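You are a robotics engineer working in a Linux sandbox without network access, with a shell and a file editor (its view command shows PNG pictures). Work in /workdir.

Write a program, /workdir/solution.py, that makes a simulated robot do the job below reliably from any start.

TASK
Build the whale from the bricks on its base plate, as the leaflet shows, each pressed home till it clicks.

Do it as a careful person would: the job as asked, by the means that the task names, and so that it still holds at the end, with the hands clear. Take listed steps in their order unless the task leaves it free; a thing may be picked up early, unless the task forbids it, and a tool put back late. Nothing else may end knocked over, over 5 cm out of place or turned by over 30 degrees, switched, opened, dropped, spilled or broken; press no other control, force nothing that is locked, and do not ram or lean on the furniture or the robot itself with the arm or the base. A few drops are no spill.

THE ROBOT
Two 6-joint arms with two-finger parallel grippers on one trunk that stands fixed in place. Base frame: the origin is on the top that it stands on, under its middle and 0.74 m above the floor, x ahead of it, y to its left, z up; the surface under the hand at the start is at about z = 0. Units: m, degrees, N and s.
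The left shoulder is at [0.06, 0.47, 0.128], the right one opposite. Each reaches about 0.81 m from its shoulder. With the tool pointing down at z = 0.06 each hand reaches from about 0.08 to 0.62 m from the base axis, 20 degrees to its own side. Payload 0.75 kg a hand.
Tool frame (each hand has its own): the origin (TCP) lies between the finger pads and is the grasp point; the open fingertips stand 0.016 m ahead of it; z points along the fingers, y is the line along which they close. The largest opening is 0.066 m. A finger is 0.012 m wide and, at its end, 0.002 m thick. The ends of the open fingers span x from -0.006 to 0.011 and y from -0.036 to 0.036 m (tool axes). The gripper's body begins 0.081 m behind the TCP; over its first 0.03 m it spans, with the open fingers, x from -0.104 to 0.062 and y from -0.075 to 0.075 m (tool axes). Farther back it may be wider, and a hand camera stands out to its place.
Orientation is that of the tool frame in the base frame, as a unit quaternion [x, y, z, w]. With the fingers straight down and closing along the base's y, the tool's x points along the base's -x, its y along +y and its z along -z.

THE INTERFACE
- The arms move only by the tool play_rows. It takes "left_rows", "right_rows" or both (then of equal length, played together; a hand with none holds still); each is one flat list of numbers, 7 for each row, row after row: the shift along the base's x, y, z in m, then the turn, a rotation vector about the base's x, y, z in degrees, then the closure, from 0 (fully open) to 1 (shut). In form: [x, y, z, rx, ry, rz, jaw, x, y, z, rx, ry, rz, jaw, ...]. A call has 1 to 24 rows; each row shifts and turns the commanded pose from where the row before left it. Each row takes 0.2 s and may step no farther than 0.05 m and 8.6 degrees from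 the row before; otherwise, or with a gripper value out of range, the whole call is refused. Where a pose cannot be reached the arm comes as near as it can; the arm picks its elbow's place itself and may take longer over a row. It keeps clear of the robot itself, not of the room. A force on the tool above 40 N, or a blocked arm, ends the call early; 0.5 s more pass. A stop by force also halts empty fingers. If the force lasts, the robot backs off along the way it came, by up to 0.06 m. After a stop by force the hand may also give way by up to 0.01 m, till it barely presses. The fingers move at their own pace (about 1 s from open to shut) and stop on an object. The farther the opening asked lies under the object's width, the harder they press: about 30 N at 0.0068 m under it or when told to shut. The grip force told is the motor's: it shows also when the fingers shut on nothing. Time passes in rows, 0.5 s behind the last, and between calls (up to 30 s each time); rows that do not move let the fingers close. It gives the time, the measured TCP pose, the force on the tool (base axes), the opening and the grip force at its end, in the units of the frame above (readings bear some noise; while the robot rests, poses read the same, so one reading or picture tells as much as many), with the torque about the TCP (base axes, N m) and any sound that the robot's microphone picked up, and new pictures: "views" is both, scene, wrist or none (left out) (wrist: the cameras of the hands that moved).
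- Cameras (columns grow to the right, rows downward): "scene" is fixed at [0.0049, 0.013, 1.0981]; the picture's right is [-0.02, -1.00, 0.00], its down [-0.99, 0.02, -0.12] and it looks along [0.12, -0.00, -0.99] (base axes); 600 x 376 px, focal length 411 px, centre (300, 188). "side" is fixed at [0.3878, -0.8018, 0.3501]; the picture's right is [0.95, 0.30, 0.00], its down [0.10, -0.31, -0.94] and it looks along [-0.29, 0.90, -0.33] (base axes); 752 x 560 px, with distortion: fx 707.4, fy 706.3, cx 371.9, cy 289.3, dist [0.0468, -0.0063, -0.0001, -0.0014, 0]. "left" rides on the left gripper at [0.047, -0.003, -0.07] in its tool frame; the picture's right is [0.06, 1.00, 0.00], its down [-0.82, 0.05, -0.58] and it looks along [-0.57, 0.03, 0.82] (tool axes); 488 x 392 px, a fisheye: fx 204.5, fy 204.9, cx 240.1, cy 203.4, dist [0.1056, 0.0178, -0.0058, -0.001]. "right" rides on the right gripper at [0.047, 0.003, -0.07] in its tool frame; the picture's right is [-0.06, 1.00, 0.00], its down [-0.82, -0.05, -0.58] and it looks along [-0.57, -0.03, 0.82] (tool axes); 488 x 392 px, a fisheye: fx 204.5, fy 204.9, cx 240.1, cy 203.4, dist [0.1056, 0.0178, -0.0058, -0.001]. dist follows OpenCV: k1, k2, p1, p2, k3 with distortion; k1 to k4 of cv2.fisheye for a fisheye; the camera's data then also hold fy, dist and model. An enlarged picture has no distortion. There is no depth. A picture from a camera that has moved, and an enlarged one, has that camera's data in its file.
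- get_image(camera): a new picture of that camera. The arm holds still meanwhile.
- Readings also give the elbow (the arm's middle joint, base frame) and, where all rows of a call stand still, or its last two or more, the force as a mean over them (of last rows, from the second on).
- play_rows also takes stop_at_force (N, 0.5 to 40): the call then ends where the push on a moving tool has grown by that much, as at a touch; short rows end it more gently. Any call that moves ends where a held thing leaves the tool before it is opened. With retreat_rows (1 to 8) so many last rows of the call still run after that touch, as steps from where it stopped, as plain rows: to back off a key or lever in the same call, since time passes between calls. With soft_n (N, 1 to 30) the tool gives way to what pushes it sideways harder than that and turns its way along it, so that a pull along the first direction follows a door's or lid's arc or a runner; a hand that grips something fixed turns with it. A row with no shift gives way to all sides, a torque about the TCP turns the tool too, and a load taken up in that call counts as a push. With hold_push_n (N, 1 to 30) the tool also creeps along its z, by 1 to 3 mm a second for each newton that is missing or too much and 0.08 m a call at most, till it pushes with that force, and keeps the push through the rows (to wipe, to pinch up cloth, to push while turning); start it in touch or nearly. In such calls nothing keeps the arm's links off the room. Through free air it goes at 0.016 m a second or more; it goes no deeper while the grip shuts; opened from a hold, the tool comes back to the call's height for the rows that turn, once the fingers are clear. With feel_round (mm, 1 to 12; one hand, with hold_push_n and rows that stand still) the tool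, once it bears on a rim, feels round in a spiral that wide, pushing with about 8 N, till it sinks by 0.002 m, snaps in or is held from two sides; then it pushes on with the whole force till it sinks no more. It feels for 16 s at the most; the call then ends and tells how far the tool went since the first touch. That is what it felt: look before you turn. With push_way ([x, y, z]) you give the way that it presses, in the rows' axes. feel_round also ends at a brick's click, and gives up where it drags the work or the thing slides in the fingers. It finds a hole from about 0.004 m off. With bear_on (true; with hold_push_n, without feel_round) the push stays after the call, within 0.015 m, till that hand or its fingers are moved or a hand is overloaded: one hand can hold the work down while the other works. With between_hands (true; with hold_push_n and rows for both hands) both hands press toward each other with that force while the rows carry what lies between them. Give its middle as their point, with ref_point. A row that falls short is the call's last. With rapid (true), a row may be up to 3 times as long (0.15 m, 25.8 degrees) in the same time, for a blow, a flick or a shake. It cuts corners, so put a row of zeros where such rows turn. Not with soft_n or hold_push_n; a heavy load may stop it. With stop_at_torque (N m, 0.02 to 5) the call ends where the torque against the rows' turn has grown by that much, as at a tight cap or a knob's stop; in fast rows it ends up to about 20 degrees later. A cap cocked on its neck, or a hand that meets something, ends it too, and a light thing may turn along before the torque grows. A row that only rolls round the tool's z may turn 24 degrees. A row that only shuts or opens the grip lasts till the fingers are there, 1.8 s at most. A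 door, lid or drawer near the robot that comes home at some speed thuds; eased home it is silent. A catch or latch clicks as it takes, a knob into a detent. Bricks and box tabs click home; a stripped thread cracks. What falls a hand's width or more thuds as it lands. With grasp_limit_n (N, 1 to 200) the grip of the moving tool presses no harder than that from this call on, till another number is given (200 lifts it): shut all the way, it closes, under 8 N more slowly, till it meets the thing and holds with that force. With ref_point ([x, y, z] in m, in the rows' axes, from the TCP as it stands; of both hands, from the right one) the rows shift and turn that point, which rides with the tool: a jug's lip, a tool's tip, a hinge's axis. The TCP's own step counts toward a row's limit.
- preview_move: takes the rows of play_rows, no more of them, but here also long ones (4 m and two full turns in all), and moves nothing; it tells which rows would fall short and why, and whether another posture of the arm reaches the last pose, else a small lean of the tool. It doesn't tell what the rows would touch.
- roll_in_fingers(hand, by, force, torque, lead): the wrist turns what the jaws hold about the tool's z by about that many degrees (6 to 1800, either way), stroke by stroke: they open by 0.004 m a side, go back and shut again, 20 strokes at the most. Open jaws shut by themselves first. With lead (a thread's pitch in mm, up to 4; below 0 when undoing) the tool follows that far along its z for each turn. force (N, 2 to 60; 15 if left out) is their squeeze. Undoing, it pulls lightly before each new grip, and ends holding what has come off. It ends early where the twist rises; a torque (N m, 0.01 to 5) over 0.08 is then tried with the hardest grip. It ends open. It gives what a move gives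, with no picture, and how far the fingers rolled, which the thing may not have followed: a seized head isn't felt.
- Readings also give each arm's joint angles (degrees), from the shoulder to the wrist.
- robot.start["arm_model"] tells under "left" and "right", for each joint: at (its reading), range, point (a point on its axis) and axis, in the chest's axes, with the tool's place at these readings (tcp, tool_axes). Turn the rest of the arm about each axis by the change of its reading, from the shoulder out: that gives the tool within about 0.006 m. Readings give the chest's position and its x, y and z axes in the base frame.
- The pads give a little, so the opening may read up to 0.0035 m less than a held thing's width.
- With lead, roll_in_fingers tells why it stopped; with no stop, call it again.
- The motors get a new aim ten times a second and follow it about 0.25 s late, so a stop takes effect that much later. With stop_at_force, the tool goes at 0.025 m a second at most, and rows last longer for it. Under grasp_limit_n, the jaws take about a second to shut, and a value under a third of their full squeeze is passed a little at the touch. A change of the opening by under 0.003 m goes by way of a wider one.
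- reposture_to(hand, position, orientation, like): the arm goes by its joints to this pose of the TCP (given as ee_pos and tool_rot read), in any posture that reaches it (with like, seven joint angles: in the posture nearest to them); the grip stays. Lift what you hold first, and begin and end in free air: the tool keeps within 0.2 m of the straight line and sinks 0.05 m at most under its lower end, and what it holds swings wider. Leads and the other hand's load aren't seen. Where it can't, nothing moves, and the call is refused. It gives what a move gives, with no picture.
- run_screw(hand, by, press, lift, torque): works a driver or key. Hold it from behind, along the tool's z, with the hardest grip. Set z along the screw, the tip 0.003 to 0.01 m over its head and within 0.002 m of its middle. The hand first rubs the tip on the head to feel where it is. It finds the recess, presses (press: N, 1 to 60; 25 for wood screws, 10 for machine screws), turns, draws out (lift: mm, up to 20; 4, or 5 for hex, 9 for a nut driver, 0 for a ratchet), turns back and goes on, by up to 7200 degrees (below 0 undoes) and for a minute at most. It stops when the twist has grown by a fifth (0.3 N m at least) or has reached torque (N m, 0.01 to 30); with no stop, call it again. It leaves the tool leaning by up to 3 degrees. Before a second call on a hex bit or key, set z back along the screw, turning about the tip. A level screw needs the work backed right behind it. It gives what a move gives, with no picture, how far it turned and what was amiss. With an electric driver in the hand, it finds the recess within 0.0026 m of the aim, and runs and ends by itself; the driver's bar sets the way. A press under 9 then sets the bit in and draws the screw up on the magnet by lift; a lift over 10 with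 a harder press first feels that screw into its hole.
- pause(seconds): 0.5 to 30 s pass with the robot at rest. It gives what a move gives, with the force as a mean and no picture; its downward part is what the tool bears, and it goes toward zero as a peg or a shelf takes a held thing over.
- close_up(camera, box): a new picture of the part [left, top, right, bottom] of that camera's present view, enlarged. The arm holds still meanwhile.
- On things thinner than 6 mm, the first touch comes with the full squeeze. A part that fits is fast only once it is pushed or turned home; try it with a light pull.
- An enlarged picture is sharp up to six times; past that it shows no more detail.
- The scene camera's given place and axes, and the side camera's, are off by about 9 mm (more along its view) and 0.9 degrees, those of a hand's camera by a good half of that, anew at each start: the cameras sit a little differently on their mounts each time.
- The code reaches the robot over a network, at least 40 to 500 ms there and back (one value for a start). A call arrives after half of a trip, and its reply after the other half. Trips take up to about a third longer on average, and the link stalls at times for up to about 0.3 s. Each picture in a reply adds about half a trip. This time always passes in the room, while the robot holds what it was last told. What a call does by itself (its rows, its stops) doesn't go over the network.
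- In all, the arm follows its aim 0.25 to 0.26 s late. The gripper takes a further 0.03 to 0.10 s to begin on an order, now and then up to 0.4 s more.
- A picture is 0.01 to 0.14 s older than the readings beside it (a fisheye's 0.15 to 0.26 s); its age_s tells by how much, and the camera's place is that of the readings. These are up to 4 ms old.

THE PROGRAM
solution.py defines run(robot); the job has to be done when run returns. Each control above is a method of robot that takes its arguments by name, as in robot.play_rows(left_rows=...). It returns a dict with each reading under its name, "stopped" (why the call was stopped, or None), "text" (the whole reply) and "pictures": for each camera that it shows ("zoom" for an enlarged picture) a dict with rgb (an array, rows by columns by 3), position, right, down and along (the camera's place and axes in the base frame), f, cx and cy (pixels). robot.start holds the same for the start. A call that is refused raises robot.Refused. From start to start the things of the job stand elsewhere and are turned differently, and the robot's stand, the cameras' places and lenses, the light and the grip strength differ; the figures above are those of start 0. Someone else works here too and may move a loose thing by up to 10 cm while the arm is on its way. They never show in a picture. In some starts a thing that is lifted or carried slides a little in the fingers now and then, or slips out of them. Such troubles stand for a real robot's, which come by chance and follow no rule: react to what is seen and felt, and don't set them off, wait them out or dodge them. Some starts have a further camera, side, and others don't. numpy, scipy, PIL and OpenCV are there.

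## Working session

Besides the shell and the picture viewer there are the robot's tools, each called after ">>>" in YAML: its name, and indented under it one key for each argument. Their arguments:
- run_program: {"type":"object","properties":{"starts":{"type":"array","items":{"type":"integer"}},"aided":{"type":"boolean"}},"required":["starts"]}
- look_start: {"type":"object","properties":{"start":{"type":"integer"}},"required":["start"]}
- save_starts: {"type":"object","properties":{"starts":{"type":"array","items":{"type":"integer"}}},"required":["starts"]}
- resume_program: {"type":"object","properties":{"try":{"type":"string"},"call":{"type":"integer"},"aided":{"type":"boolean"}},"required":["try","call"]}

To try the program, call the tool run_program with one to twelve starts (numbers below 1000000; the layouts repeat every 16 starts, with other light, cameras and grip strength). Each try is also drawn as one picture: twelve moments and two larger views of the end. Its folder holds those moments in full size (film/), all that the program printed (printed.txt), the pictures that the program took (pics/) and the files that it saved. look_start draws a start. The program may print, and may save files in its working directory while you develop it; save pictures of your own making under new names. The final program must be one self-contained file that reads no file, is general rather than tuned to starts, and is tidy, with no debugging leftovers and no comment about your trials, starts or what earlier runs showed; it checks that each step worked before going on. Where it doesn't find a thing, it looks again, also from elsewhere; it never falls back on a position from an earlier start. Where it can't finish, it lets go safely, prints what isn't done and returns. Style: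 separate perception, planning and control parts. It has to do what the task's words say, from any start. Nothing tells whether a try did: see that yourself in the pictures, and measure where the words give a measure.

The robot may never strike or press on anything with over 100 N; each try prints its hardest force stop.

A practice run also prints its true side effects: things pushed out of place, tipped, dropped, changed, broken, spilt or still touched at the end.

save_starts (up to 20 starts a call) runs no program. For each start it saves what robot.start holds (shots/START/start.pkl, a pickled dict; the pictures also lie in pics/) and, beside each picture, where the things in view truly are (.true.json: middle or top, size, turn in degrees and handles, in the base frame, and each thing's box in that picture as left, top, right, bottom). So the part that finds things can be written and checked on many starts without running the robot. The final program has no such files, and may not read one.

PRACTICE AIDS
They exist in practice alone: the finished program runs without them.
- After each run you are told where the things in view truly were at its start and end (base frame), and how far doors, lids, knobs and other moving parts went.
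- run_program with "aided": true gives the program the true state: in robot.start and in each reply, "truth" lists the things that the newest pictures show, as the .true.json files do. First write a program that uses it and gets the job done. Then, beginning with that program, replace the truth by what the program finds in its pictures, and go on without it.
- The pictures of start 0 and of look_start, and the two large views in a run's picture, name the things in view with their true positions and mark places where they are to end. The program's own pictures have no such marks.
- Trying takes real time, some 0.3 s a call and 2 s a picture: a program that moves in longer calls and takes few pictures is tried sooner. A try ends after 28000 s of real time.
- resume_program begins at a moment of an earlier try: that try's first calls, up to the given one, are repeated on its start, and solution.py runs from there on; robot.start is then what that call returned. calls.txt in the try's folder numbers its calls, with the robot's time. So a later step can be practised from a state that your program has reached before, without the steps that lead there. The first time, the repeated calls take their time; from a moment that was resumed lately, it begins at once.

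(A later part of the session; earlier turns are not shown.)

>>> run_program:
  starts: [10]
  aided: true

```text
start 10: the program ran to its end; ended at 5 s after 7 calls; force stops 0; side effects: none; picture: runs/002_start10/film.png
truly, at the start (base frame, m): light green base plate middle [0.327, 0.107, 0.013], turned -174.0 degrees; white two-by-four brick middle [0.242, 0.02, 0.02], turned -178.0 degrees; white two-by-three brick middle [0.252, 0.466, 0.012], turned -42.0 degrees; grey two-by-six building plate middle [0.272, -0.063, 0.013], turned 3.0 degrees; red two-by-two building plate middle [0.351, -0.045, 0.013], turned -95.0 degrees; blue two-by-four building plate middle [0.357, 0.207, 0.013], turned -28.0 degrees; blue two-by-four brick middle [0.423, -0.266, 0.02], turned 5.0 degrees; blue two-by-two sloped brick middle [0.26, 0.306, 0.02], turned 105.0 degrees; blue two-by-two brick middle [0.353, -0.149, 0.02], turned -123.0 degrees; grey two-by-four building plate middle [0.419, 0.356, 0.013], turned -44.0 degrees; blue two-by-two sloped brick middle [0.385, 0.459, 0.012], turned 149.0 degrees; light blue round brick middle [0.108, 0.129, 0.012], turned 54.0 degrees; white round plate middle [0.304, -0.292, 0.013], turned -1.0 degrees; building board middle [0.339, 0.003, 0.007], turned -91.0 degrees; whale leaflet middle [0.605, 0.018, 0.133], turned -89.0 degrees
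truly, at the end (base frame, m): light green base plate middle [0.327, 0.107, 0.013], turned -174.0 degrees; white two-by-four brick middle [0.242, 0.02, 0.02], turned -178.0 degrees; white two-by-three brick middle [0.252, 0.466, 0.012], turned -42.0 degrees; grey two-by-six building plate middle [0.272, -0.063, 0.013], turned 3.0 degrees; red two-by-two building plate middle [0.351, -0.045, 0.013], turned -95.0 degrees; blue two-by-four building plate middle [0.357, 0.207, 0.013], turned -28.0 degrees; blue two-by-four brick middle [0.423, -0.266, 0.02], turned 5.0 degrees; blue two-by-two sloped brick middle [0.26, 0.306, 0.02], turned 105.0 degrees; blue two-by-two brick middle [0.353, -0.149, 0.02], turned -123.0 degrees; grey two-by-four building plate middle [0.419, 0.356, 0.013], turned -44.0 degrees; blue two-by-two sloped brick middle [0.385, 0.459, 0.012], turned 149.0 degrees; light blue round brick middle [0.108, 0.129, 0.012], turned 54.0 degrees; white round plate middle [0.304, -0.292, 0.013], turned -1.0 degrees
}, {'name': 'white two-by-four brick', 'centre': [0.242, 0.02, 0.02], 'size': [0.064, 0.032, 0.023], 'yaw': -178.0, 'tilt': 0, 'foot_top_z': [0.008, 0.031]}, {'name': 'white two-by-three brick', 'centre': [0.252, 0.466, 0.012], 'size': [0.048, 0.032, 0.023], 'yaw': -42.0, 'tilt': 0, 'foot_top_z': [0.0, 0.023]}, {'name': 'grey two-by-six building plate', 'centre': [0.272, -0.063, 0.013], 'size': [0.096, 0.032, 0.011], 'yaw': 3.0, 'tilt': 0, 'foot_top_z': [0.008, 0.019]}, {'name': 'red two-by-two building plate', 'centre': [0.351, -0.045, 0.013], 'size': [0.032, 0.032, 0.011], 'yaw': -95.0, 'tilt': 0, 'foot_top_z': [0.008, 0.019]}, {'name': 'blue two-by-four building plate', 'centre': [0.357, 0.207, 0.013], 'size': [0.064, 0.032, 0.011], 'yaw': -28.0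, 'tilt': 0, 'foot_top_z': [0.008, 0.019]}, {'name': 'blue two-by-four brick', 'centre': [0.423, -0.266, 0.02], 'size': [0.064, 0.032, 0.023], 'yaw': 5.0, 'tilt': 0, 'foot_top_z': [0.008, 0.031]}, {'name': 'blue two-by-two sloped brick', 'centre': [0.26, 0.306, 0.02], 'size': [0.032, 0.032, 0.023], 'yaw': 105.0, 'tilt': 0, 'foot_top_z': [0.008, 0.031]}, {'name': 'blue two-by-two brick', 'centre': [0.353, -0.149, 0.02], 'size': [0.032, 0.032, 0.023], 'yaw': -123.0, 'tilt': 0, 'foot_top_z': [0.008, 0.031]}, {'name': 'grey two-by-four building plate', 'centre': [0.419, 0.356, 0.013], 'size': [0.064, 0.032, 0.011], 'yaw': -44.0, 'tilt': 0, 'foot_top_z': [0.008, 0.019]}, {'name': 'blue two-by-two sloped brick', 'centre': [0.385, 0.459, 0.012], 'size': [0.032, 0.032, 0.023], 'yaw': 149.0, 'tilt': 0, 'foot_top_z': [0.0, 0.023]}, {'name': 'light blue round brick', 'centre': [0.108, 0.129, 0.012], 'size': [0.032, 0.032, 0.023], 'yaw': 54.0, 'tilt': 0, 'foot_top_z': [0.0, 0.023]}, {'name': 'white round plate', 'centre': [0.304, -0.292, 0.013], 'size': [0.032, 0.032, 0.011], 'yaw': -1.0, 'tilt': 0, 'foot_top_z': [0.008, 0.019]}]}
2.35 times; it has an f, cx and cy of its own
{'position': array([-0.1485,  0.2151,  1.3491]), 'right': array([-0.3183, -0.948 ,  0.    ]), 'down': array([-0.8792,  0.2952, -0.3739]), 'along': array([ 0.3545, -0.119 , -0.9275]), 'f': 1213.8, 'cx': 347.0, 'cy': 418.3, 'age_s': 0.073, 'rgb': (376, 600, 3)}
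3.46 times; it has an f, cx and cy of its own
{'position': array([0.2839, 0.5119, 0.2919]), 'right': array([-0.0529,  0.9986, -0.0047]), 'down': array([0.8278, 0.0465, 0.559 ]), 'along': array([ 0.5585,  0.0257, -0.8291]), 'f': 707.6, 'cx': 244.2, 'cy': 568.9, 'age_s': 0.185, 'rgb': (488, 488, 3)}
```

```bash
cd /workdir; ls -R runs/002_start10; cat runs/002_start10/calls.txt; cut -c1-1500 runs/002_start10/printed.txt
```

```text
runs/002_start10:
calls.txt
film
film.png
pics
printed.txt
solution.py

runs/002_start10/film:
00_0s.png
01_0s.png
02_0s.png
03_3s.png
04_3s.png
05_3s.png
06_3s.png
07_3s.png
08_3s.png
09_5s.png
10_5s.png
11_5s.png

runs/002_start10/pics:
000_left.json
000_left.png
000_right.json
000_right.png
000_scene.json
000_scene.png
000_side.json
000_side.png
001_left.json
001_left.png
001_right.json
001_right.png
001_scene.json
001_scene.png
002_zoom.json
002_zoom.png
003_zoom.json
003_zoom.png
004_zoom.json
004_zoom.png
005_zoom.json
005_zoom.png
006_zoom.json
006_zoom.png
007_zoom.json
007_zoom.png
1 2.7 s play_rows
2 3.1 s close_up
3 3.3 s close_up
4 3.8 s close_up
5 4.0 s close_up
6 4.3 s close_up
7 4.5 s close_up
[{'name': 'light green base plate', 'centre': [0.327, 0.107, 0.013], 'size': [0.16, 0.096, 0.011], 'yaw': -174.0, 'tilt': 0, 'foot_top_z': [0.008, 0.019]}, {'name': 'white two-by-four brick', 'centre': [0.242, 0.02, 0.02], 'size': [0.064, 0.032, 0.023], 'yaw': -178.0, 'tilt': 0, 'foot_top_z': [0.008, 0.031]}, {'name': 'white two-by-three brick', 'centre': [0.252, 0.466, 0.012], 'size': [0.048, 0.032, 0.023], 'yaw': -42.0, 'tilt': 0, 'foot_top_z': [0.0, 0.023]}, {'name': 'grey two-by-six building plate', 'centre': [0.272, -0.063, 0.013], 'size': [0.096, 0.032, 0.011], 'yaw': 3.0, 'tilt': 0, 'foot_top_z': [0.008, 0.019]}, {'name': 'red two-by-two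 building plate', 'centre': [0.351, -0.045, 0.013], 'size': [0.032, 0.032, 0.011], 'yaw': -95.0, 'tilt': 0, 'foot_top_z': [0.008, 0.019]}, {'name': 'blue two-by-four building plate', 'centre': [0.357, 0.207, 0.013], 'size': [0.064, 0.032, 0.011], 'yaw': -28.0, 'tilt': 0, 'foot_top_z': [0.008, 0.019]}, {'name': 'blue two-by-four brick', 'centre': [0.423, -0.266, 0.02], 'size': [0.064, 0.032, 0.023], 'yaw': 5.0, 'tilt': 0, 'foot_top_z': [0.008, 0.031]}, {'name': 'blue two-by-two sloped brick', 'centre': [0.26, 0.306, 0.02], 'size': [0.032, 0.032, 0.023], 'yaw': 105.0, 'tilt': 0, 'foot_top_z': [0.008, 0.031]}, {'name': 'blue two-by-two brick', 'centre': [0.353, -0.149, 0.02], 'size': [0.032, 0.032, 0.023], 'yaw': -123.0, 'tilt': 0, 'foot_top_z': [0.008, 0.031]}, {'name': 'grey two-by-four building plate', 'centre': [0.419, 0.356, 0.013], '
['Refused', 'start']
clock: 2.7
left_ee_pos: [0.3296, 0.5141, 0.2208]
left_tool_rot: [0.002, 1.0, -0.003, -0.009]
left_force: [-0.5, -0.3, 0.1]
left_moment: [-0.08, 0.06, 0.08]
left_grip_width: 0.066
left_gripper_force: 0.1
left_joint angles: [-9.4, -15.5, 0.0, 107.8, 0.2, 88.7, -9.6]
left_elbow: [0.0365, 0.4685, 0.4351]
right_ee_pos: [0.3061, -0.4757, 0.2563]
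right_tool_rot: [-0.002, 1.0, -0.001, -0.009]
right_force: [3.9, 0.1, 2.9]
right_moment: [-0.05, 0.06, -0.09]
right_grip_width: 0.0659
right_gripper_force: 0.1
right_joint angles: [-1.2, -20.5, 0.0, 105.5, -0.2, 96.0, -1.5]
right_elbow: [0.0074, -0.4712, 0.4283]
left joints allow a turn about the tool's z of: [160.0, -180.0]
right joints allow a turn about the tool's z of: [170.0, -170.0]
chest position: [-0.0, 0.0001, 0.1279]
chest axes: [[1.0, 0.0, 0.0], [0.0, 1.0, 0.0], [0.0, 0.0, 1.0]]
{'stopped': None, 'clock': 2.7, 'left_ee_pos': [0.3296, 0.5141, 0.2208], 'left_tool_rot': [0.002, 1.0, -0.003, -0.009], 'left_force': [-0.5, -0.3, 0.1], 'left_moment': [-0.08, 0.06, 0.08], 'left_grip_width': 0.066, 'left_gripper_force': 0.1, 'left_joint angles': [-9.4, -15.5, 0.0, 107.8, 0.2, 88.7, -9.6], 'left_elbow': [0.0365, 0.4685, 0.4351], 'right_ee_pos': [0.3061, -0.4757, 0.2563], 'right_tool_rot': [-0.002, 1.0, -0.001, -0.009], 'right_force': [3.9, 0.1, 2.9], 'right_moment': [-0.05, 0.06, -0.09], 'right_grip_width': 0.0659, 'right_gripper_force': 0.1, 'right_joint angles': [-1.2, -20.5, 0.0, 105.5, -0.2, 96.0, -1.5], 'right_elbow': [0.0074, -0.4712, 0.4283], "left joints allow a turn about the tool's z of": [160.0, -180.0], "right joints allow a turn about the tool's z of": [170.0, -170.0], 'chest position': [-0.0, 0.0001, 0.1279], 'chest axes': [[1.0, 0.0, 0.0], [0.0, 1.0, 0.0], [0.0, 0.0, 1.0]], 'truth': [{'name': 'light green base plate', 'centre': [0.327, 0.107, 0.013], 'size': [0.16, 0.096, 0.011], 'yaw': -174.0, 'tilt': 0, 'foot_top_z': [0.008, 0.019]}, {'name': 'white two-by-four brick', 'centre': [0.242, 0.02, 0.02], 'size': [0.064, 0.032, 0.023], 'yaw': -178.0, 'tilt': 0, 'foot_top_z': [0.008, 0.031]}, {'name': 'white two-by-three brick', 'centre': [0.252, 0.466, 0.012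], 'size': [0.048, 0.032, 0.023], 'yaw': -42.0, 'tilt': 0, 'foot_top_z': [0.0, 0.023]}, {'name': 'grey two-by-six building plate', 'centre': [0.272, -0.063, 0.013], 'size': [0.096, 0.032, 0.011],
2.35 times; it has an f, cx and cy of its own
{'position': array([-0.1485,  0.2151,  1.3491]), 'right': array([-0.3183, -0.948 ,  0.    ]), 'down': array([-0.8792,  0.2952, -0.3739]), 'along': array([ 0.3545, -0.119 , -0.9275]), 'f': 1213.8, 'cx': 347.0, 'cy': 418.3, 'age_s': 0.073, 'rgb': (376, 600, 3)}
3.46 times; it has an f, cx and cy of its own
{'position': array([0.2839, 0.5119, 0.2919]), 'right': array([-0.0529,  0.9986, -0.0047]), 'down': array([0.8278, 0.0465, 0.559 ]), 'along': array([ 0.5585,  0.0257, -0.8291]), 'f': 707.6, 'cx': 244.2, 'cy': 568.9, 'age_s': 0.185, 'rgb': (488, 488, 3)}
```

View /workdir/runs/002_start10/film.png

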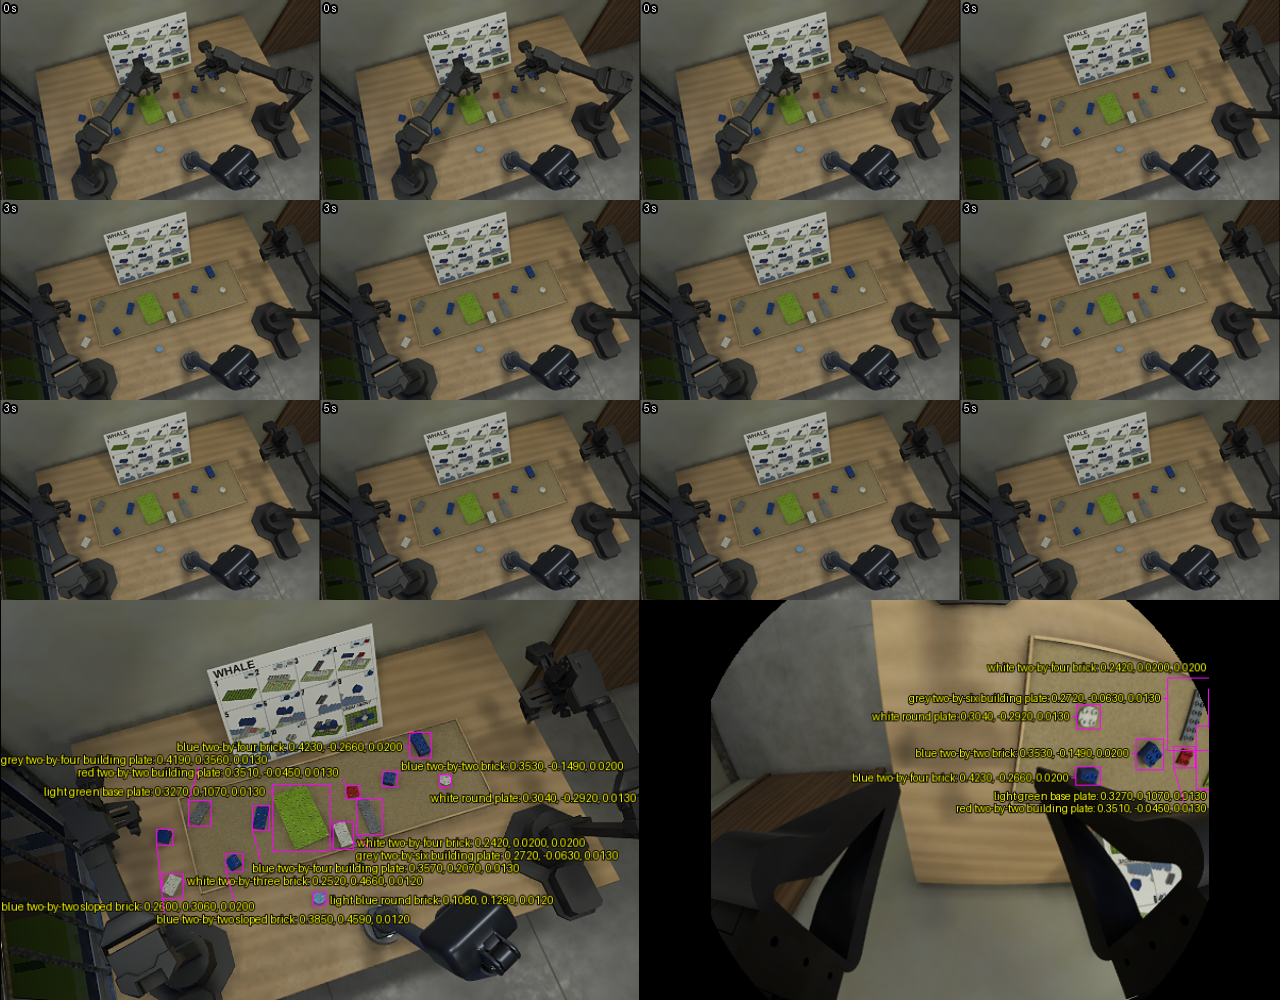

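```bash
cd /workdir; python3 -c "
import cv2,numpy as np
ims=[cv2.imread(f'runs/002_start10/pics/00{i}_zoom.png') for i in (3,4,5,6)]
print([i.shape for i in ims])
cv2.imwrite('v/l.png',np.vstack([np.hstack(ims[:2]),np.hstack(ims[2:])]))
"
```

```text
[(376, 600, 3), (376, 600, 3), (376, 600, 3), (376, 600, 3)]
```

View /workdir/v/l.png

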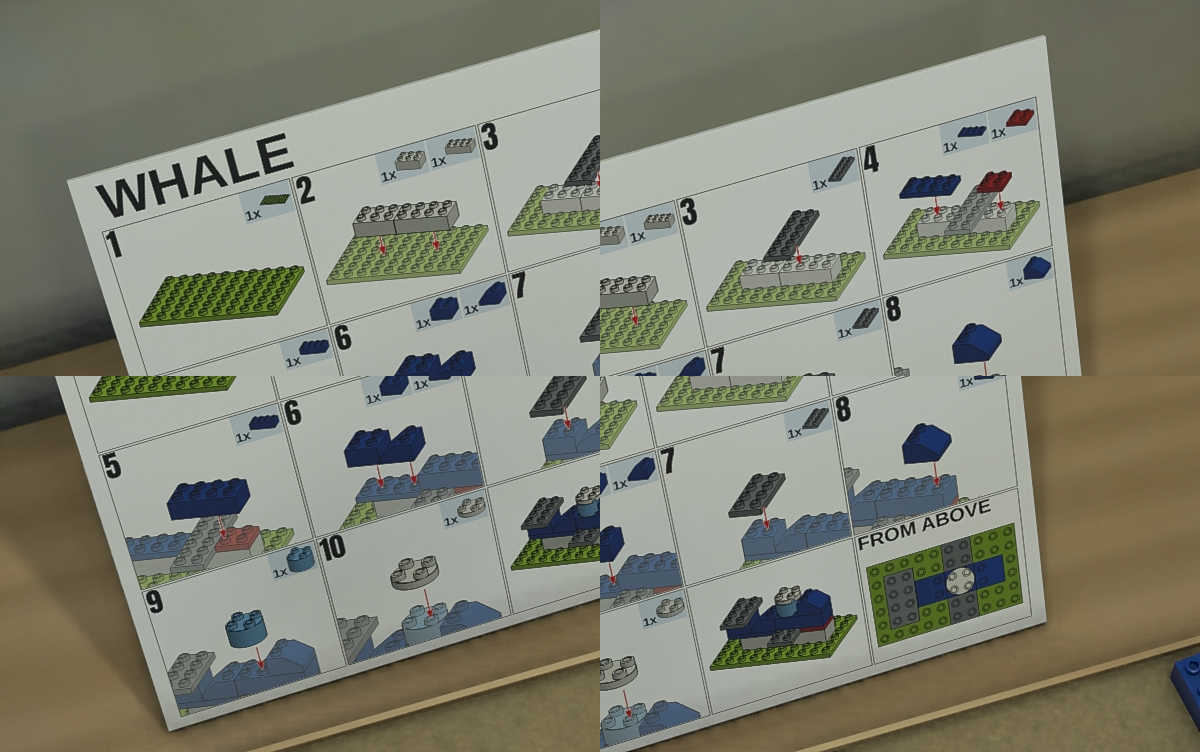

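```bash
cd /workdir; cat > solution.py <<'EOF'
import numpy as np, cv2, pickle
def proj(c,P):
    d=np.asarray(P,float)-c['position']
    return np.stack([c['cx']+c['f']*(d@c['right'])/(d@c['along']), c['cy']+c['f']*(d@c['down'])/(d@c['along'])],-1)
def run(robot):
    s=robot.start
    L=np.array(s['left_ee_pos']);R=np.array(s['right_ee_pos'])
    dl=(np.array([0.3,0.55,0.25])-L)/16; dr=(np.array([0.3,-0.55,0.25])-R)/16
    r=robot.play_rows(left_rows=(list(dl)+[0]*4)*16,right_rows=(list(dr)+[0]*4)*16,views='scene')
    lf=[t for t in r['truth'] if 'leaflet' in t['name']]
    if not lf: return
    lf=lf[0]
    c=r['pictures']['scene']
    yaw=np.radians(lf['yaw']); ex=np.array([np.cos(yaw),np.sin(yaw),0]); ey=np.array([-np.sin(yaw),np.cos(yaw),0])
    o=np.array(lf['centre']); up=ey*0.136+np.array([0,0,0.265]); 
    out=[]
    for j in range(3):
        for i in range(4):
            m=o+ex*0.1*(i-1.5)+up*(0.23-0.29*j)
            p=proj(c,m); h=c['f']*0.062/np.linalg.norm(m-c['position'])
            b=[max(0,p[0]-h),max(0,p[1]-h),min(600,p[0]+h),min(376,p[1]+h)]
            if b[3]-b[1]<15: continue
            z=robot.close_up(camera='scene',box=[int(x) for x in b])
            out.append(z['pictures']['zoom'])
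    pickle.dump((lf,out),open('leaf.pkl','wb'))
EOF
```

```text
(no output)
```

>>> run_program:
  starts: [1,2,3,14]
  aided: true

```text
start 1: the program ran to its end; ended at 4 s after 1 calls; force stops 0; side effects: none; picture: runs/003_start1/film.png
truly, at the start (base frame, m): light green base plate middle [0.318, -0.104, 0.013], turned -91.0 degrees; white two-by-four brick middle [0.108, 0.148, 0.012], turned 64.0 degrees; white two-by-three brick middle [0.382, 0.014, 0.02], turned 175.0 degrees; grey two-by-six building plate middle [0.245, -0.34, 0.013], turned -85.0 degrees; red two-by-two building plate middle [0.354, -0.247, 0.013], turned 113.0 degrees; blue two-by-four building plate middle [0.434, 0.115, 0.013], turned 111.0 degrees; blue two-by-four brick middle [0.423, -0.198, 0.02], turned 162.0 degrees; blue two-by-two sloped brick middle [0.321, 0.011, 0.02], turned 176.0 degrees; blue two-by-two brick middle [0.18, -0.046, 0.012], turned 81.0 degrees; grey two-by-four building plate middle [0.376, 0.25, 0.013], turned -5.0 degrees; blue two-by-two sloped brick middle [0.229, -0.204, 0.02], turned 103.0 degrees; light blue round brick middle [0.147, 0.327, 0.012], turned -168.0 degrees; white round plate middle [0.121, -0.288, 0.005], turned -135.0 degrees; building board middle [0.335, -0.1, 0.007], turned -90.0 degrees; whale leaflet middle [0.598, -0.076, 0.133], turned -92.0 degrees
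truly, at the end (base frame, m): light green base plate middle [0.318, -0.104, 0.013], turned -91.0 degrees; white two-by-four brick middle [0.108, 0.148, 0.012], turned 64.0 degrees; white two-by-three brick middle [0.382, 0.014, 0.02], turned 175.0 degrees; grey two-by-six building plate middle [0.245, -0.34, 0.013], turned -85.0 degrees; red two-by-two building plate middle [0.354, -0.247, 0.013], turned 113.0 degrees; blue two-by-four building plate middle [0.434, 0.115, 0.013], turned 111.0 degrees; blue two-by-four brick middle [0.423, -0.198, 0.02], turned 162.0 degrees; blue two-by-two sloped brick middle [0.321, 0.011, 0.02], turned 176.0 degrees; blue two-by-two brick middle [0.18, -0.046, 0.012], turned 81.0 degrees; grey two-by-four building plate middle [0.376, 0.25, 0.013], turned -5.0 degrees; blue two-by-two sloped brick middle [0.229, -0.204, 0.02], turned 103.0 degrees; light blue round brick middle [0.147, 0.327, 0.012], turned -168.0 degrees; white round plate middle [0.121, -0.288, 0.005], turned -135.0 degrees

start 2: the program ran to its end; ended at 4 s after 1 calls; force stops 0; side effects: none; picture: runs/003_start2/film.png
truly, at the start (base frame, m): light green base plate middle [0.304, 0.008, 0.013], turned 174.0 degrees; white two-by-four brick middle [0.121, 0.157, 0.012], turned 130.0 degrees; white two-by-three brick middle [0.358, 0.122, 0.02], turned 169.0 degrees; grey two-by-six building plate middle [0.14, -0.087, 0.005], turned -146.0 degrees; red two-by-two building plate middle [0.18, 0.003, 0.005], turned -161.0 degrees; blue two-by-four building plate middle [0.364, 0.479, 0.005], turned 8.0 degrees; blue two-by-four brick middle [0.092, -0.245, 0.012], turned -120.0 degrees; blue two-by-two sloped brick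 middle [0.169, 0.373, 0.012], turned -115.0 degrees; blue two-by-two brick middle [0.317, -0.313, 0.02], turned 30.0 degrees; grey two-by-four building plate middle [0.268, 0.155, 0.013], turned -155.0 degrees; blue two-by-two sloped brick middle [0.405, 0.371, 0.02], turned -152.0 degrees; light blue round brick middle [0.414, 0.186, 0.02], turned -172.0 degrees; white round plate middle [0.405, -0.291, 0.013], turned 135.0 degrees; building board middle [0.335, 0.02, 0.007], turned -90.0 degrees; whale leaflet middle [0.599, 0.012, 0.133], turned -92.0 degrees
truly, at the end (base frame, m): light green base plate middle [0.304, 0.008, 0.013], turned 174.0 degrees; white two-by-four brick middle [0.121, 0.157, 0.012], turned 130.0 degrees; white two-by-three brick middle [0.358, 0.122, 0.02], turned 169.0 degrees; grey two-by-six building plate middle [0.14, -0.087, 0.005], turned -146.0 degrees; red two-by-two building plate middle [0.18, 0.003, 0.005], turned -161.0 degrees; blue two-by-four building plate middle [0.364, 0.479, 0.005], turned 8.0 degrees; blue two-by-four brick middle [0.092, -0.245, 0.012], turned -120.0 degrees; blue two-by-two sloped brick middle [0.169, 0.373, 0.012], turned -115.0 degrees; blue two-by-two brick middle [0.317, -0.313, 0.02], turned 30.0 degrees; grey two-by-four building plate middle [0.268, 0.155, 0.013], turned -155.0 degrees; blue two-by-two sloped brick middle [0.405, 0.371, 0.02], turned -152.0 degrees; light blue round brick middle [0.414, 0.186, 0.02], turned -172.0 degrees; white round plate middle [0.405, -0.291, 0.013], turned 135.0 degrees

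start 3: the program ran to its end; ended at 4 s after 1 calls; force stops 0; side effects: none; picture: runs/003_start3/film.png
truly, at the start (base frame, m): light green base plate middle [0.281, 0.034, 0.013], turned 165.0 degrees; white two-by-four brick middle [0.331, 0.247, 0.02], turned -128.0 degrees; white two-by-three brick middle [0.217, 0.252, 0.02], turned -81.0 degrees; grey two-by-six building plate middle [0.192, -0.204, 0.013], turned -83.0 degrees; red two-by-two building plate middle [0.202, -0.107, 0.013], turned -108.0 degrees; blue two-by-four building plate middle [0.275, 0.167, 0.013], turned -26.0 degrees; blue two-by-four brick middle [0.302, -0.084, 0.02], turned -81.0 degrees; blue two-by-two sloped brick middle [0.393, 0.339, 0.02], turned 162.0 degrees; blue two-by-two brick middle [0.342, 0.147, 0.02], turned 3.0 degrees; grey two-by-four building plate middle [-0.005, 0.174, 0.005], turned 119.0 degrees; blue two-by-two sloped brick middle [0.223, 0.535, 0.012], turned -113.0 degrees; light blue round brick middle [0.193, 0.188, 0.02], turned -98.0 degrees; white round plate middle [0.365, -0.23, 0.013], turned -63.0 degrees; building board middle [0.285, 0.07, 0.007], turned -90.0 degrees; whale leaflet middle [0.546, 0.051, 0.133], turned -91.0 degrees
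truly, at the end (base frame, m): light green base plate middle [0.281, 0.034, 0.013], turned 165.0 degrees; white two-by-four brick middle [0.331, 0.247, 0.02], turned -128.0 degrees; white two-by-three brick middle [0.217, 0.252, 0.02], turned -81.0 degrees; grey two-by-six building plate middle [0.192, -0.204, 0.013], turned -83.0 degrees; red two-by-two building plate middle [0.202, -0.107, 0.013], turned -108.0 degrees; blue two-by-four building plate middle [0.275, 0.167, 0.013], turned -26.0 degrees; blue two-by-four brick middle [0.302, -0.084, 0.02], turned -81.0 degrees; blue two-by-two sloped brick middle [0.393, 0.339, 0.02], turned 162.0 degrees; blue two-by-two brick middle [0.342, 0.147, 0.02], turned 3.0 degrees; grey two-by-four building plate middle [-0.005, 0.174, 0.005], turned 119.0 degrees; blue two-by-two sloped brick middle [0.223, 0.535, 0.012], turned -113.0 degrees; light blue round brick middle [0.193, 0.188, 0.02], turned -98.0 degrees; white round plate middle [0.365, -0.23, 0.013], turned -63.0 degrees

start 14: the program ran to its end; ended at 4 s after 1 calls; force stops 0; side effects: none; picture: runs/003_start14/film.png
truly, at the start (base frame, m): light green base plate middle [0.4, -0.047, 0.013], turned 94.0 degrees; white two-by-four brick middle [0.325, 0.157, 0.02], turned 8.0 degrees; white two-by-three brick middle [0.068, 0.148, 0.012], turned -121.0 degrees; grey two-by-six building plate middle [0.409, -0.246, 0.013], turned -113.0 degrees; red two-by-two building plate middle [0.351, -0.344, 0.013], turned -36.0 degrees; blue two-by-four building plate middle [0.432, 0.095, 0.013], turned 117.0 degrees; blue two-by-four brick middle [0.231, -0.243, 0.02], turned 105.0 degrees; blue two-by-two sloped brick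 middle [0.42, 0.183, 0.02], turned -69.0 degrees; blue two-by-two brick middle [0.169, 0.033, 0.012], turned 91.0 degrees; grey two-by-four building plate middle [0.144, 0.26, 0.005], turned 54.0 degrees; blue two-by-two sloped brick middle [0.243, -0.024, 0.02], turned 140.0 degrees; light blue round brick middle [0.329, 0.475, 0.012], turned 22.0 degrees; white round plate middle [0.312, -0.155, 0.013], turned 53.0 degrees; building board middle [0.335, 0.02, 0.007], turned -90.0 degrees; whale leaflet middle [0.606, 0.043, 0.133], turned -89.0 degrees
truly, at the end (base frame, m): light green base plate middle [0.4, -0.047, 0.013], turned 94.0 degrees; white two-by-four brick middle [0.325, 0.157, 0.02], turned 8.0 degrees; white two-by-three brick middle [0.068, 0.148, 0.012], turned -121.0 degrees; grey two-by-six building plate middle [0.409, -0.246, 0.013], turned -113.0 degrees; red two-by-two building plate middle [0.351, -0.344, 0.013], turned -36.0 degrees; blue two-by-four building plate middle [0.432, 0.095, 0.013], turned 117.0 degrees; blue two-by-four brick middle [0.231, -0.243, 0.02], turned 105.0 degrees; blue two-by-two sloped brick middle [0.42, 0.183, 0.02], turned -69.0 degrees; blue two-by-two brick middle [0.169, 0.033, 0.012], turned 91.0 degrees; grey two-by-four building plate middle [0.144, 0.26, 0.005], turned 54.0 degrees; blue two-by-two sloped brick middle [0.243, -0.024, 0.02], turned 140.0 degrees; light blue round brick middle [0.329, 0.475, 0.012], turned 22.0 degrees; white round plate middle [0.312, -0.155, 0.013], turned 53.0 degrees
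```

```bash
cd /workdir; python3 - <<'EOF'
s=open('solution.py').read()
s=s.replace("""    lf=[t for t in r['truth'] if 'leaflet' in t['name']]
    if not lf: return
    lf=lf[0]
""","""    lf={'centre':[0.546,0.051,0.133],'yaw':-91} if s['left_ee_pos'][1]>0.05 else {'centre':[0.598,-0.076,0.133],'yaw':-92}
""")
open('solution.py','w').write(s)
EOF
```

```text
(no output)
```

>>> run_program:
  starts: [1,3]

```text
start 1: the program ran to its end; ended at 8 s after 12 calls; force stops 0; side effects: none; picture: runs/004_start1/film.png
truly, at the start (base frame, m): light green base plate middle [0.318, -0.104, 0.013], turned -91.0 degrees; white two-by-four brick middle [0.108, 0.148, 0.012], turned 64.0 degrees; white two-by-three brick middle [0.382, 0.014, 0.02], turned 175.0 degrees; grey two-by-six building plate middle [0.245, -0.34, 0.013], turned -85.0 degrees; red two-by-two building plate middle [0.354, -0.247, 0.013], turned 113.0 degrees; blue two-by-four building plate middle [0.434, 0.115, 0.013], turned 111.0 degrees; blue two-by-four brick middle [0.423, -0.198, 0.02], turned 162.0 degrees; blue two-by-two sloped brick middle [0.321, 0.011, 0.02], turned 176.0 degrees; blue two-by-two brick middle [0.18, -0.046, 0.012], turned 81.0 degrees; grey two-by-four building plate middle [0.376, 0.25, 0.013], turned -5.0 degrees; blue two-by-two sloped brick middle [0.229, -0.204, 0.02], turned 103.0 degrees; light blue round brick middle [0.147, 0.327, 0.012], turned -168.0 degrees; white round plate middle [0.121, -0.288, 0.005], turned -135.0 degrees; building board middle [0.335, -0.1, 0.007], turned -90.0 degrees; whale leaflet middle [0.598, -0.076, 0.133], turned -92.0 degrees
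truly, at the end (base frame, m): light green base plate middle [0.318, -0.104, 0.013], turned -91.0 degrees; white two-by-four brick middle [0.108, 0.148, 0.012], turned 64.0 degrees; white two-by-three brick middle [0.382, 0.014, 0.02], turned 175.0 degrees; grey two-by-six building plate middle [0.245, -0.34, 0.013], turned -85.0 degrees; red two-by-two building plate middle [0.354, -0.247, 0.013], turned 113.0 degrees; blue two-by-four building plate middle [0.434, 0.115, 0.013], turned 111.0 degrees; blue two-by-four brick middle [0.423, -0.198, 0.02], turned 162.0 degrees; blue two-by-two sloped brick middle [0.321, 0.011, 0.02], turned 176.0 degrees; blue two-by-two brick middle [0.18, -0.046, 0.012], turned 81.0 degrees; grey two-by-four building plate middle [0.376, 0.25, 0.013], turned -5.0 degrees; blue two-by-two sloped brick middle [0.229, -0.204, 0.02], turned 103.0 degrees; light blue round brick middle [0.147, 0.327, 0.012], turned -168.0 degrees; white round plate middle [0.121, -0.288, 0.005], turned -135.0 degrees

start 3: the program ran to its end; ended at 9 s after 13 calls; force stops 0; side effects: none; picture: runs/004_start3/film.png
truly, at the start (base frame, m): light green base plate middle [0.281, 0.034, 0.013], turned 165.0 degrees; white two-by-four brick middle [0.331, 0.247, 0.02], turned -128.0 degrees; white two-by-three brick middle [0.217, 0.252, 0.02], turned -81.0 degrees; grey two-by-six building plate middle [0.192, -0.204, 0.013], turned -83.0 degrees; red two-by-two building plate middle [0.202, -0.107, 0.013], turned -108.0 degrees; blue two-by-four building plate middle [0.275, 0.167, 0.013], turned -26.0 degrees; blue two-by-four brick middle [0.302, -0.084, 0.02], turned -81.0 degrees; blue two-by-two sloped brick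 middle [0.393, 0.339, 0.02], turned 162.0 degrees; blue two-by-two brick middle [0.342, 0.147, 0.02], turned 3.0 degrees; grey two-by-four building plate middle [-0.005, 0.174, 0.005], turned 119.0 degrees; blue two-by-two sloped brick middle [0.223, 0.535, 0.012], turned -113.0 degrees; light blue round brick middle [0.193, 0.188, 0.02], turned -98.0 degrees; white round plate middle [0.365, -0.23, 0.013], turned -63.0 degrees; building board middle [0.285, 0.07, 0.007], turned -90.0 degrees; whale leaflet middle [0.546, 0.051, 0.133], turned -91.0 degrees
truly, at the end (base frame, m): light green base plate middle [0.281, 0.034, 0.013], turned 165.0 degrees; white two-by-four brick middle [0.331, 0.247, 0.02], turned -128.0 degrees; white two-by-three brick middle [0.217, 0.252, 0.02], turned -81.0 degrees; grey two-by-six building plate middle [0.192, -0.204, 0.013], turned -83.0 degrees; red two-by-two building plate middle [0.202, -0.107, 0.013], turned -108.0 degrees; blue two-by-four building plate middle [0.275, 0.167, 0.013], turned -26.0 degrees; blue two-by-four brick middle [0.302, -0.084, 0.02], turned -81.0 degrees; blue two-by-two sloped brick middle [0.393, 0.339, 0.02], turned 162.0 degrees; blue two-by-two brick middle [0.342, 0.147, 0.02], turned 3.0 degrees; grey two-by-four building plate middle [-0.005, 0.174, 0.005], turned 119.0 degrees; blue two-by-two sloped brick middle [0.223, 0.535, 0.012], turned -113.0 degrees; light blue round brick middle [0.193, 0.188, 0.02], turned -98.0 degrees; white round plate middle [0.365, -0.23, 0.013], turned -63.0 degrees
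```

```bash
cd /workdir; ls runs/004_start3 runs/004_start1; python3 - <<'EOF'
import pickle,cv2,numpy as np
def proj(c,P):
    d=np.asarray(P,float)-c['position']
    return np.stack([c['cx']+c['f']*(d@c['right'])/(d@c['along']), c['cy']+c['f']*(d@c['down'])/(d@c['along'])],-1)
for st in (1,3):
    lf,out=pickle.load(open(f'runs/004_start{st}/leaf.pkl','rb'))
    yaw=np.radians(lf['yaw']); ex=np.array([np.cos(yaw),np.sin(yaw),0]); ey=np.array([-np.sin(yaw),np.cos(yaw),0])
    o=np.array(lf['centre']); up=ey*0.136+np.array([0,0,0.265]); up/=np.linalg.norm(up)
    u,v=np.meshgrid(np.arange(-0.23,0.23,0.00025),np.arange(0.17,-0.19,-0.00025))
    P=o+u[...,None]*ex+v[...,None]*up
    im=np.zeros(u.shape+(3,),np.uint8); best=np.full(u.shape,1e9)
    for c in out:
        p=proj(c,P).astype(np.float32); h,w=c['rgb'].shape[:2]
        d=np.maximum(abs(p[...,0]/w-.5),abs(p[...,1]/h-.5))
        m=(d<.5)&(d<best); best[m]=d[m]
        im[m]=cv2.remap(c['rgb'],p[...,0],p[...,1],cv2.INTER_CUBIC)[m]
    cv2.imwrite(f'v/leaf{st}.png',im[:,:,::-1])
EOF
```

```text
runs/004_start1:
calls.txt
film
film.png
leaf.pkl
pics
printed.txt
solution.py

runs/004_start3:
calls.txt
film
film.png
leaf.pkl
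pics
printed.txt
solution.py
```

View /workdir/v/leaf1.png

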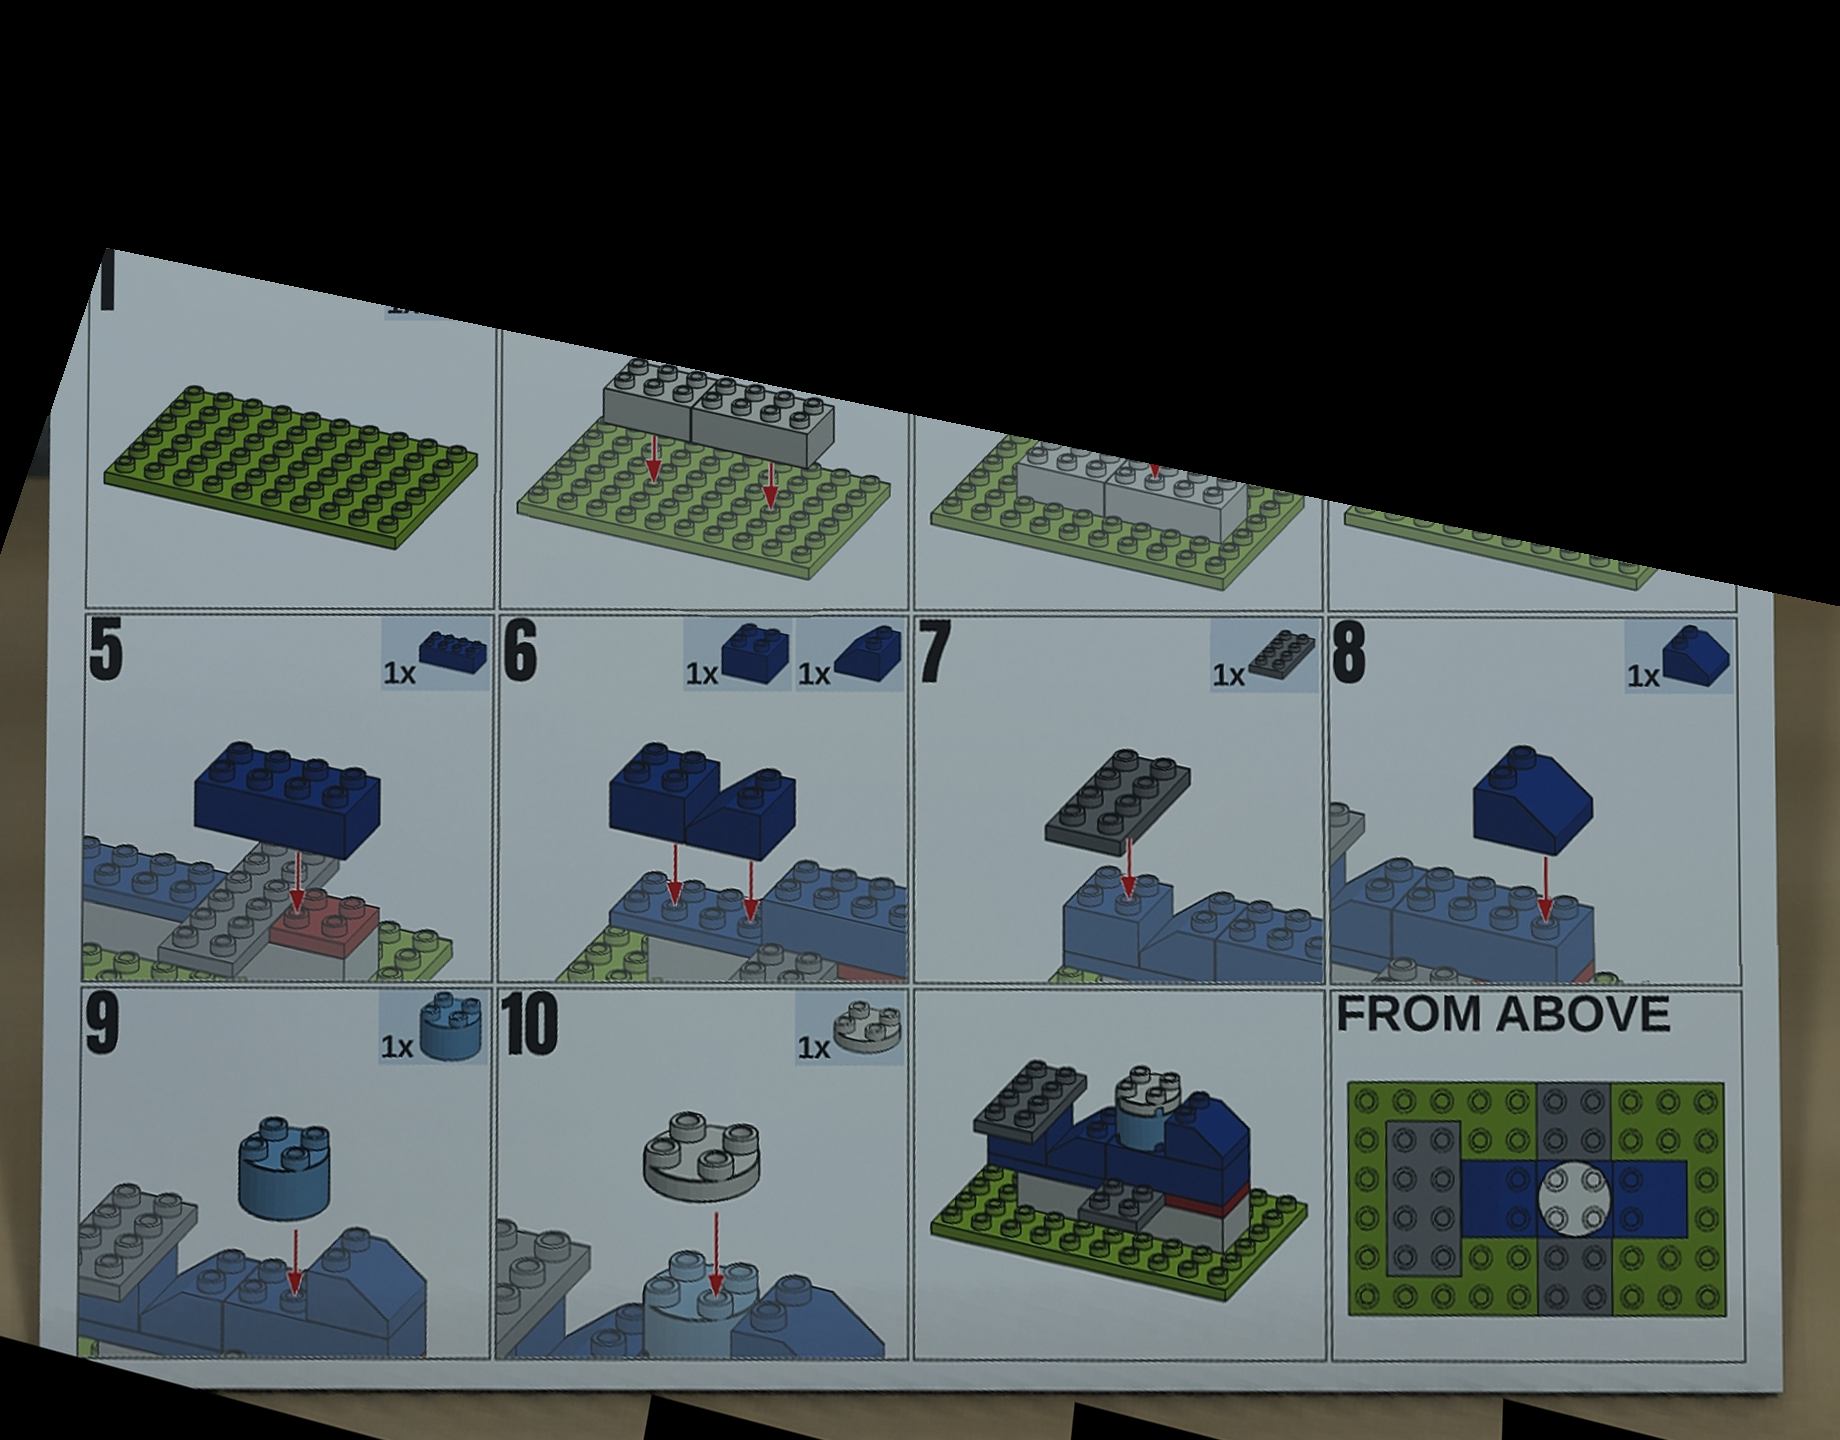

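```bash
cd /workdir; python3 -c "
import cv2
im=cv2.imread('v/leaf3.png'); cv2.imwrite('v/l.png',im[150:700,400:1840])"
```

```text
(no output)
```

View /workdir/v/l.png

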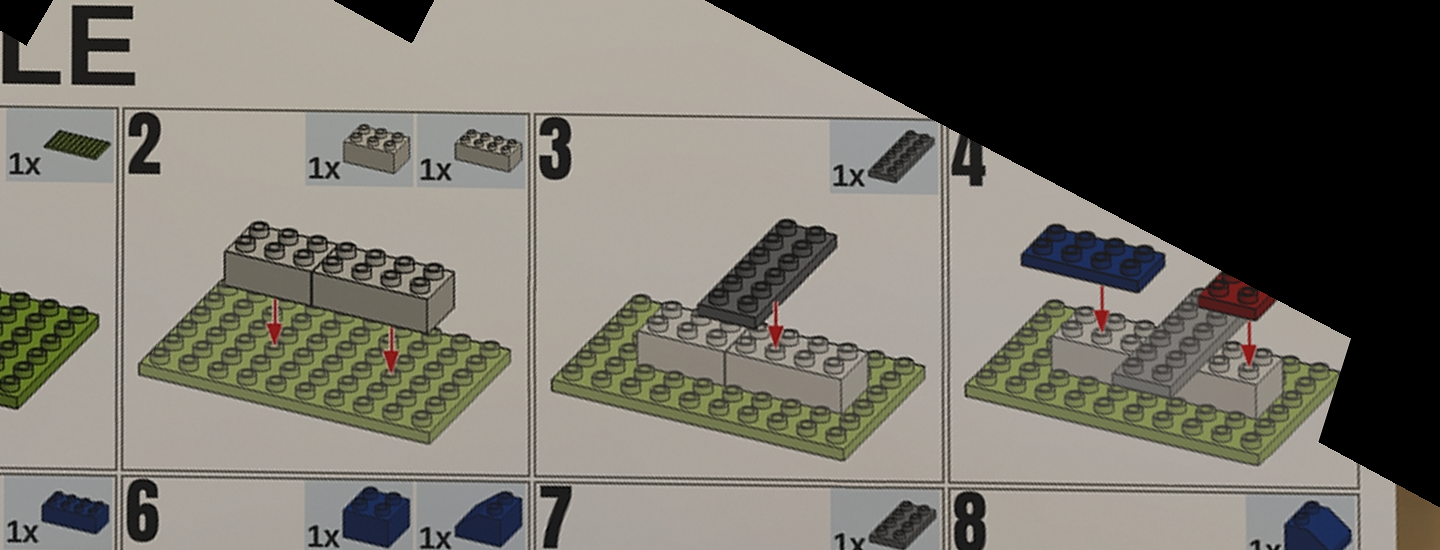

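```bash
cd /workdir
cat > solution.py <<'EOF'
import numpy as np, cv2, pickle
from scipy.spatial.transform import Rotation as Rot
def down(yaw): return Rot.from_euler('z',yaw,degrees=True)*Rot.from_quat([0,1,0,0])
LOG=[]
class Arm:
    def __init__(s,robot,side):
        s.robot=robot;s.side=side;s.take(robot.start);s.cp=s.p.copy();s.cR=s.R;s.jaw=0
    def take(s,r):
        s.r=r;s.p=np.array(r[s.side+'_ee_pos']);s.R=Rot.from_quat(r[s.side+'_tool_rot'])
    def go(s,p,R=None,jaw=None,step=0.04,hold=0,**kw):
        R=s.cR if R is None else R
        if jaw is not None: s.jaw=jaw
        d=np.array(p)-s.cp; w=(R*s.cR.inv()).as_rotvec(degrees=True)
        n=max(1,int(np.ceil(max(np.linalg.norm(d)/step,np.linalg.norm(w)/8))))
        row=[float(x) for x in list(d/n)+list(w/n)+[s.jaw]]
        r=s.robot.play_rows(**{s.side+'_rows':row*n+[0,0,0,0,0,0,s.jaw]*hold},**kw)
        s.cp=np.array(p,float);s.cR=R;s.take(r);s.show();return r
    def show(s):
        r=s.r
        print(r['clock'],'cmd',np.round(s.cp*1e3,1),'err',np.round((s.p-s.cp)*1e3,1),np.round((s.R*s.cR.inv()).as_rotvec(degrees=True),1),'F',r[s.side+'_force'],'w',r[s.side+'_grip_width'],r['stopped'])
def run(robot):
    a=Arm(robot,'left'); b=Arm(robot,'right')
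    b.go([0.3,-0.4,0.25],down(0))
    def snap():
        z=robot.close_up(camera='left',box=[120,50,360,290])
        LOG.append((a.cp.copy(),a.cR.as_quat(),{k:v for k,v in z.items() if k!='truth'},dict(a.r)))
    a.go([0.30,0.01,0.12],down(0),views='wrist');snap()
    a.go([0.30,0.01,0.07],views='wrist');snap()
    for k in range(2): a.go(a.cp)
    snap()
    for ax in range(3):
        for sg in (1,1,1,1,-1,-1,-1,-1):
            p=a.cp.copy();p[ax]+=sg*0.001;a.go(p);snap()
    for yaw in (60,120,0,-60,-120,0):
        a.go(a.cp,down(yaw));snap()
    pickle.dump(LOG,open('log.pkl','wb'))
EOF
```

```text
(no output)
```

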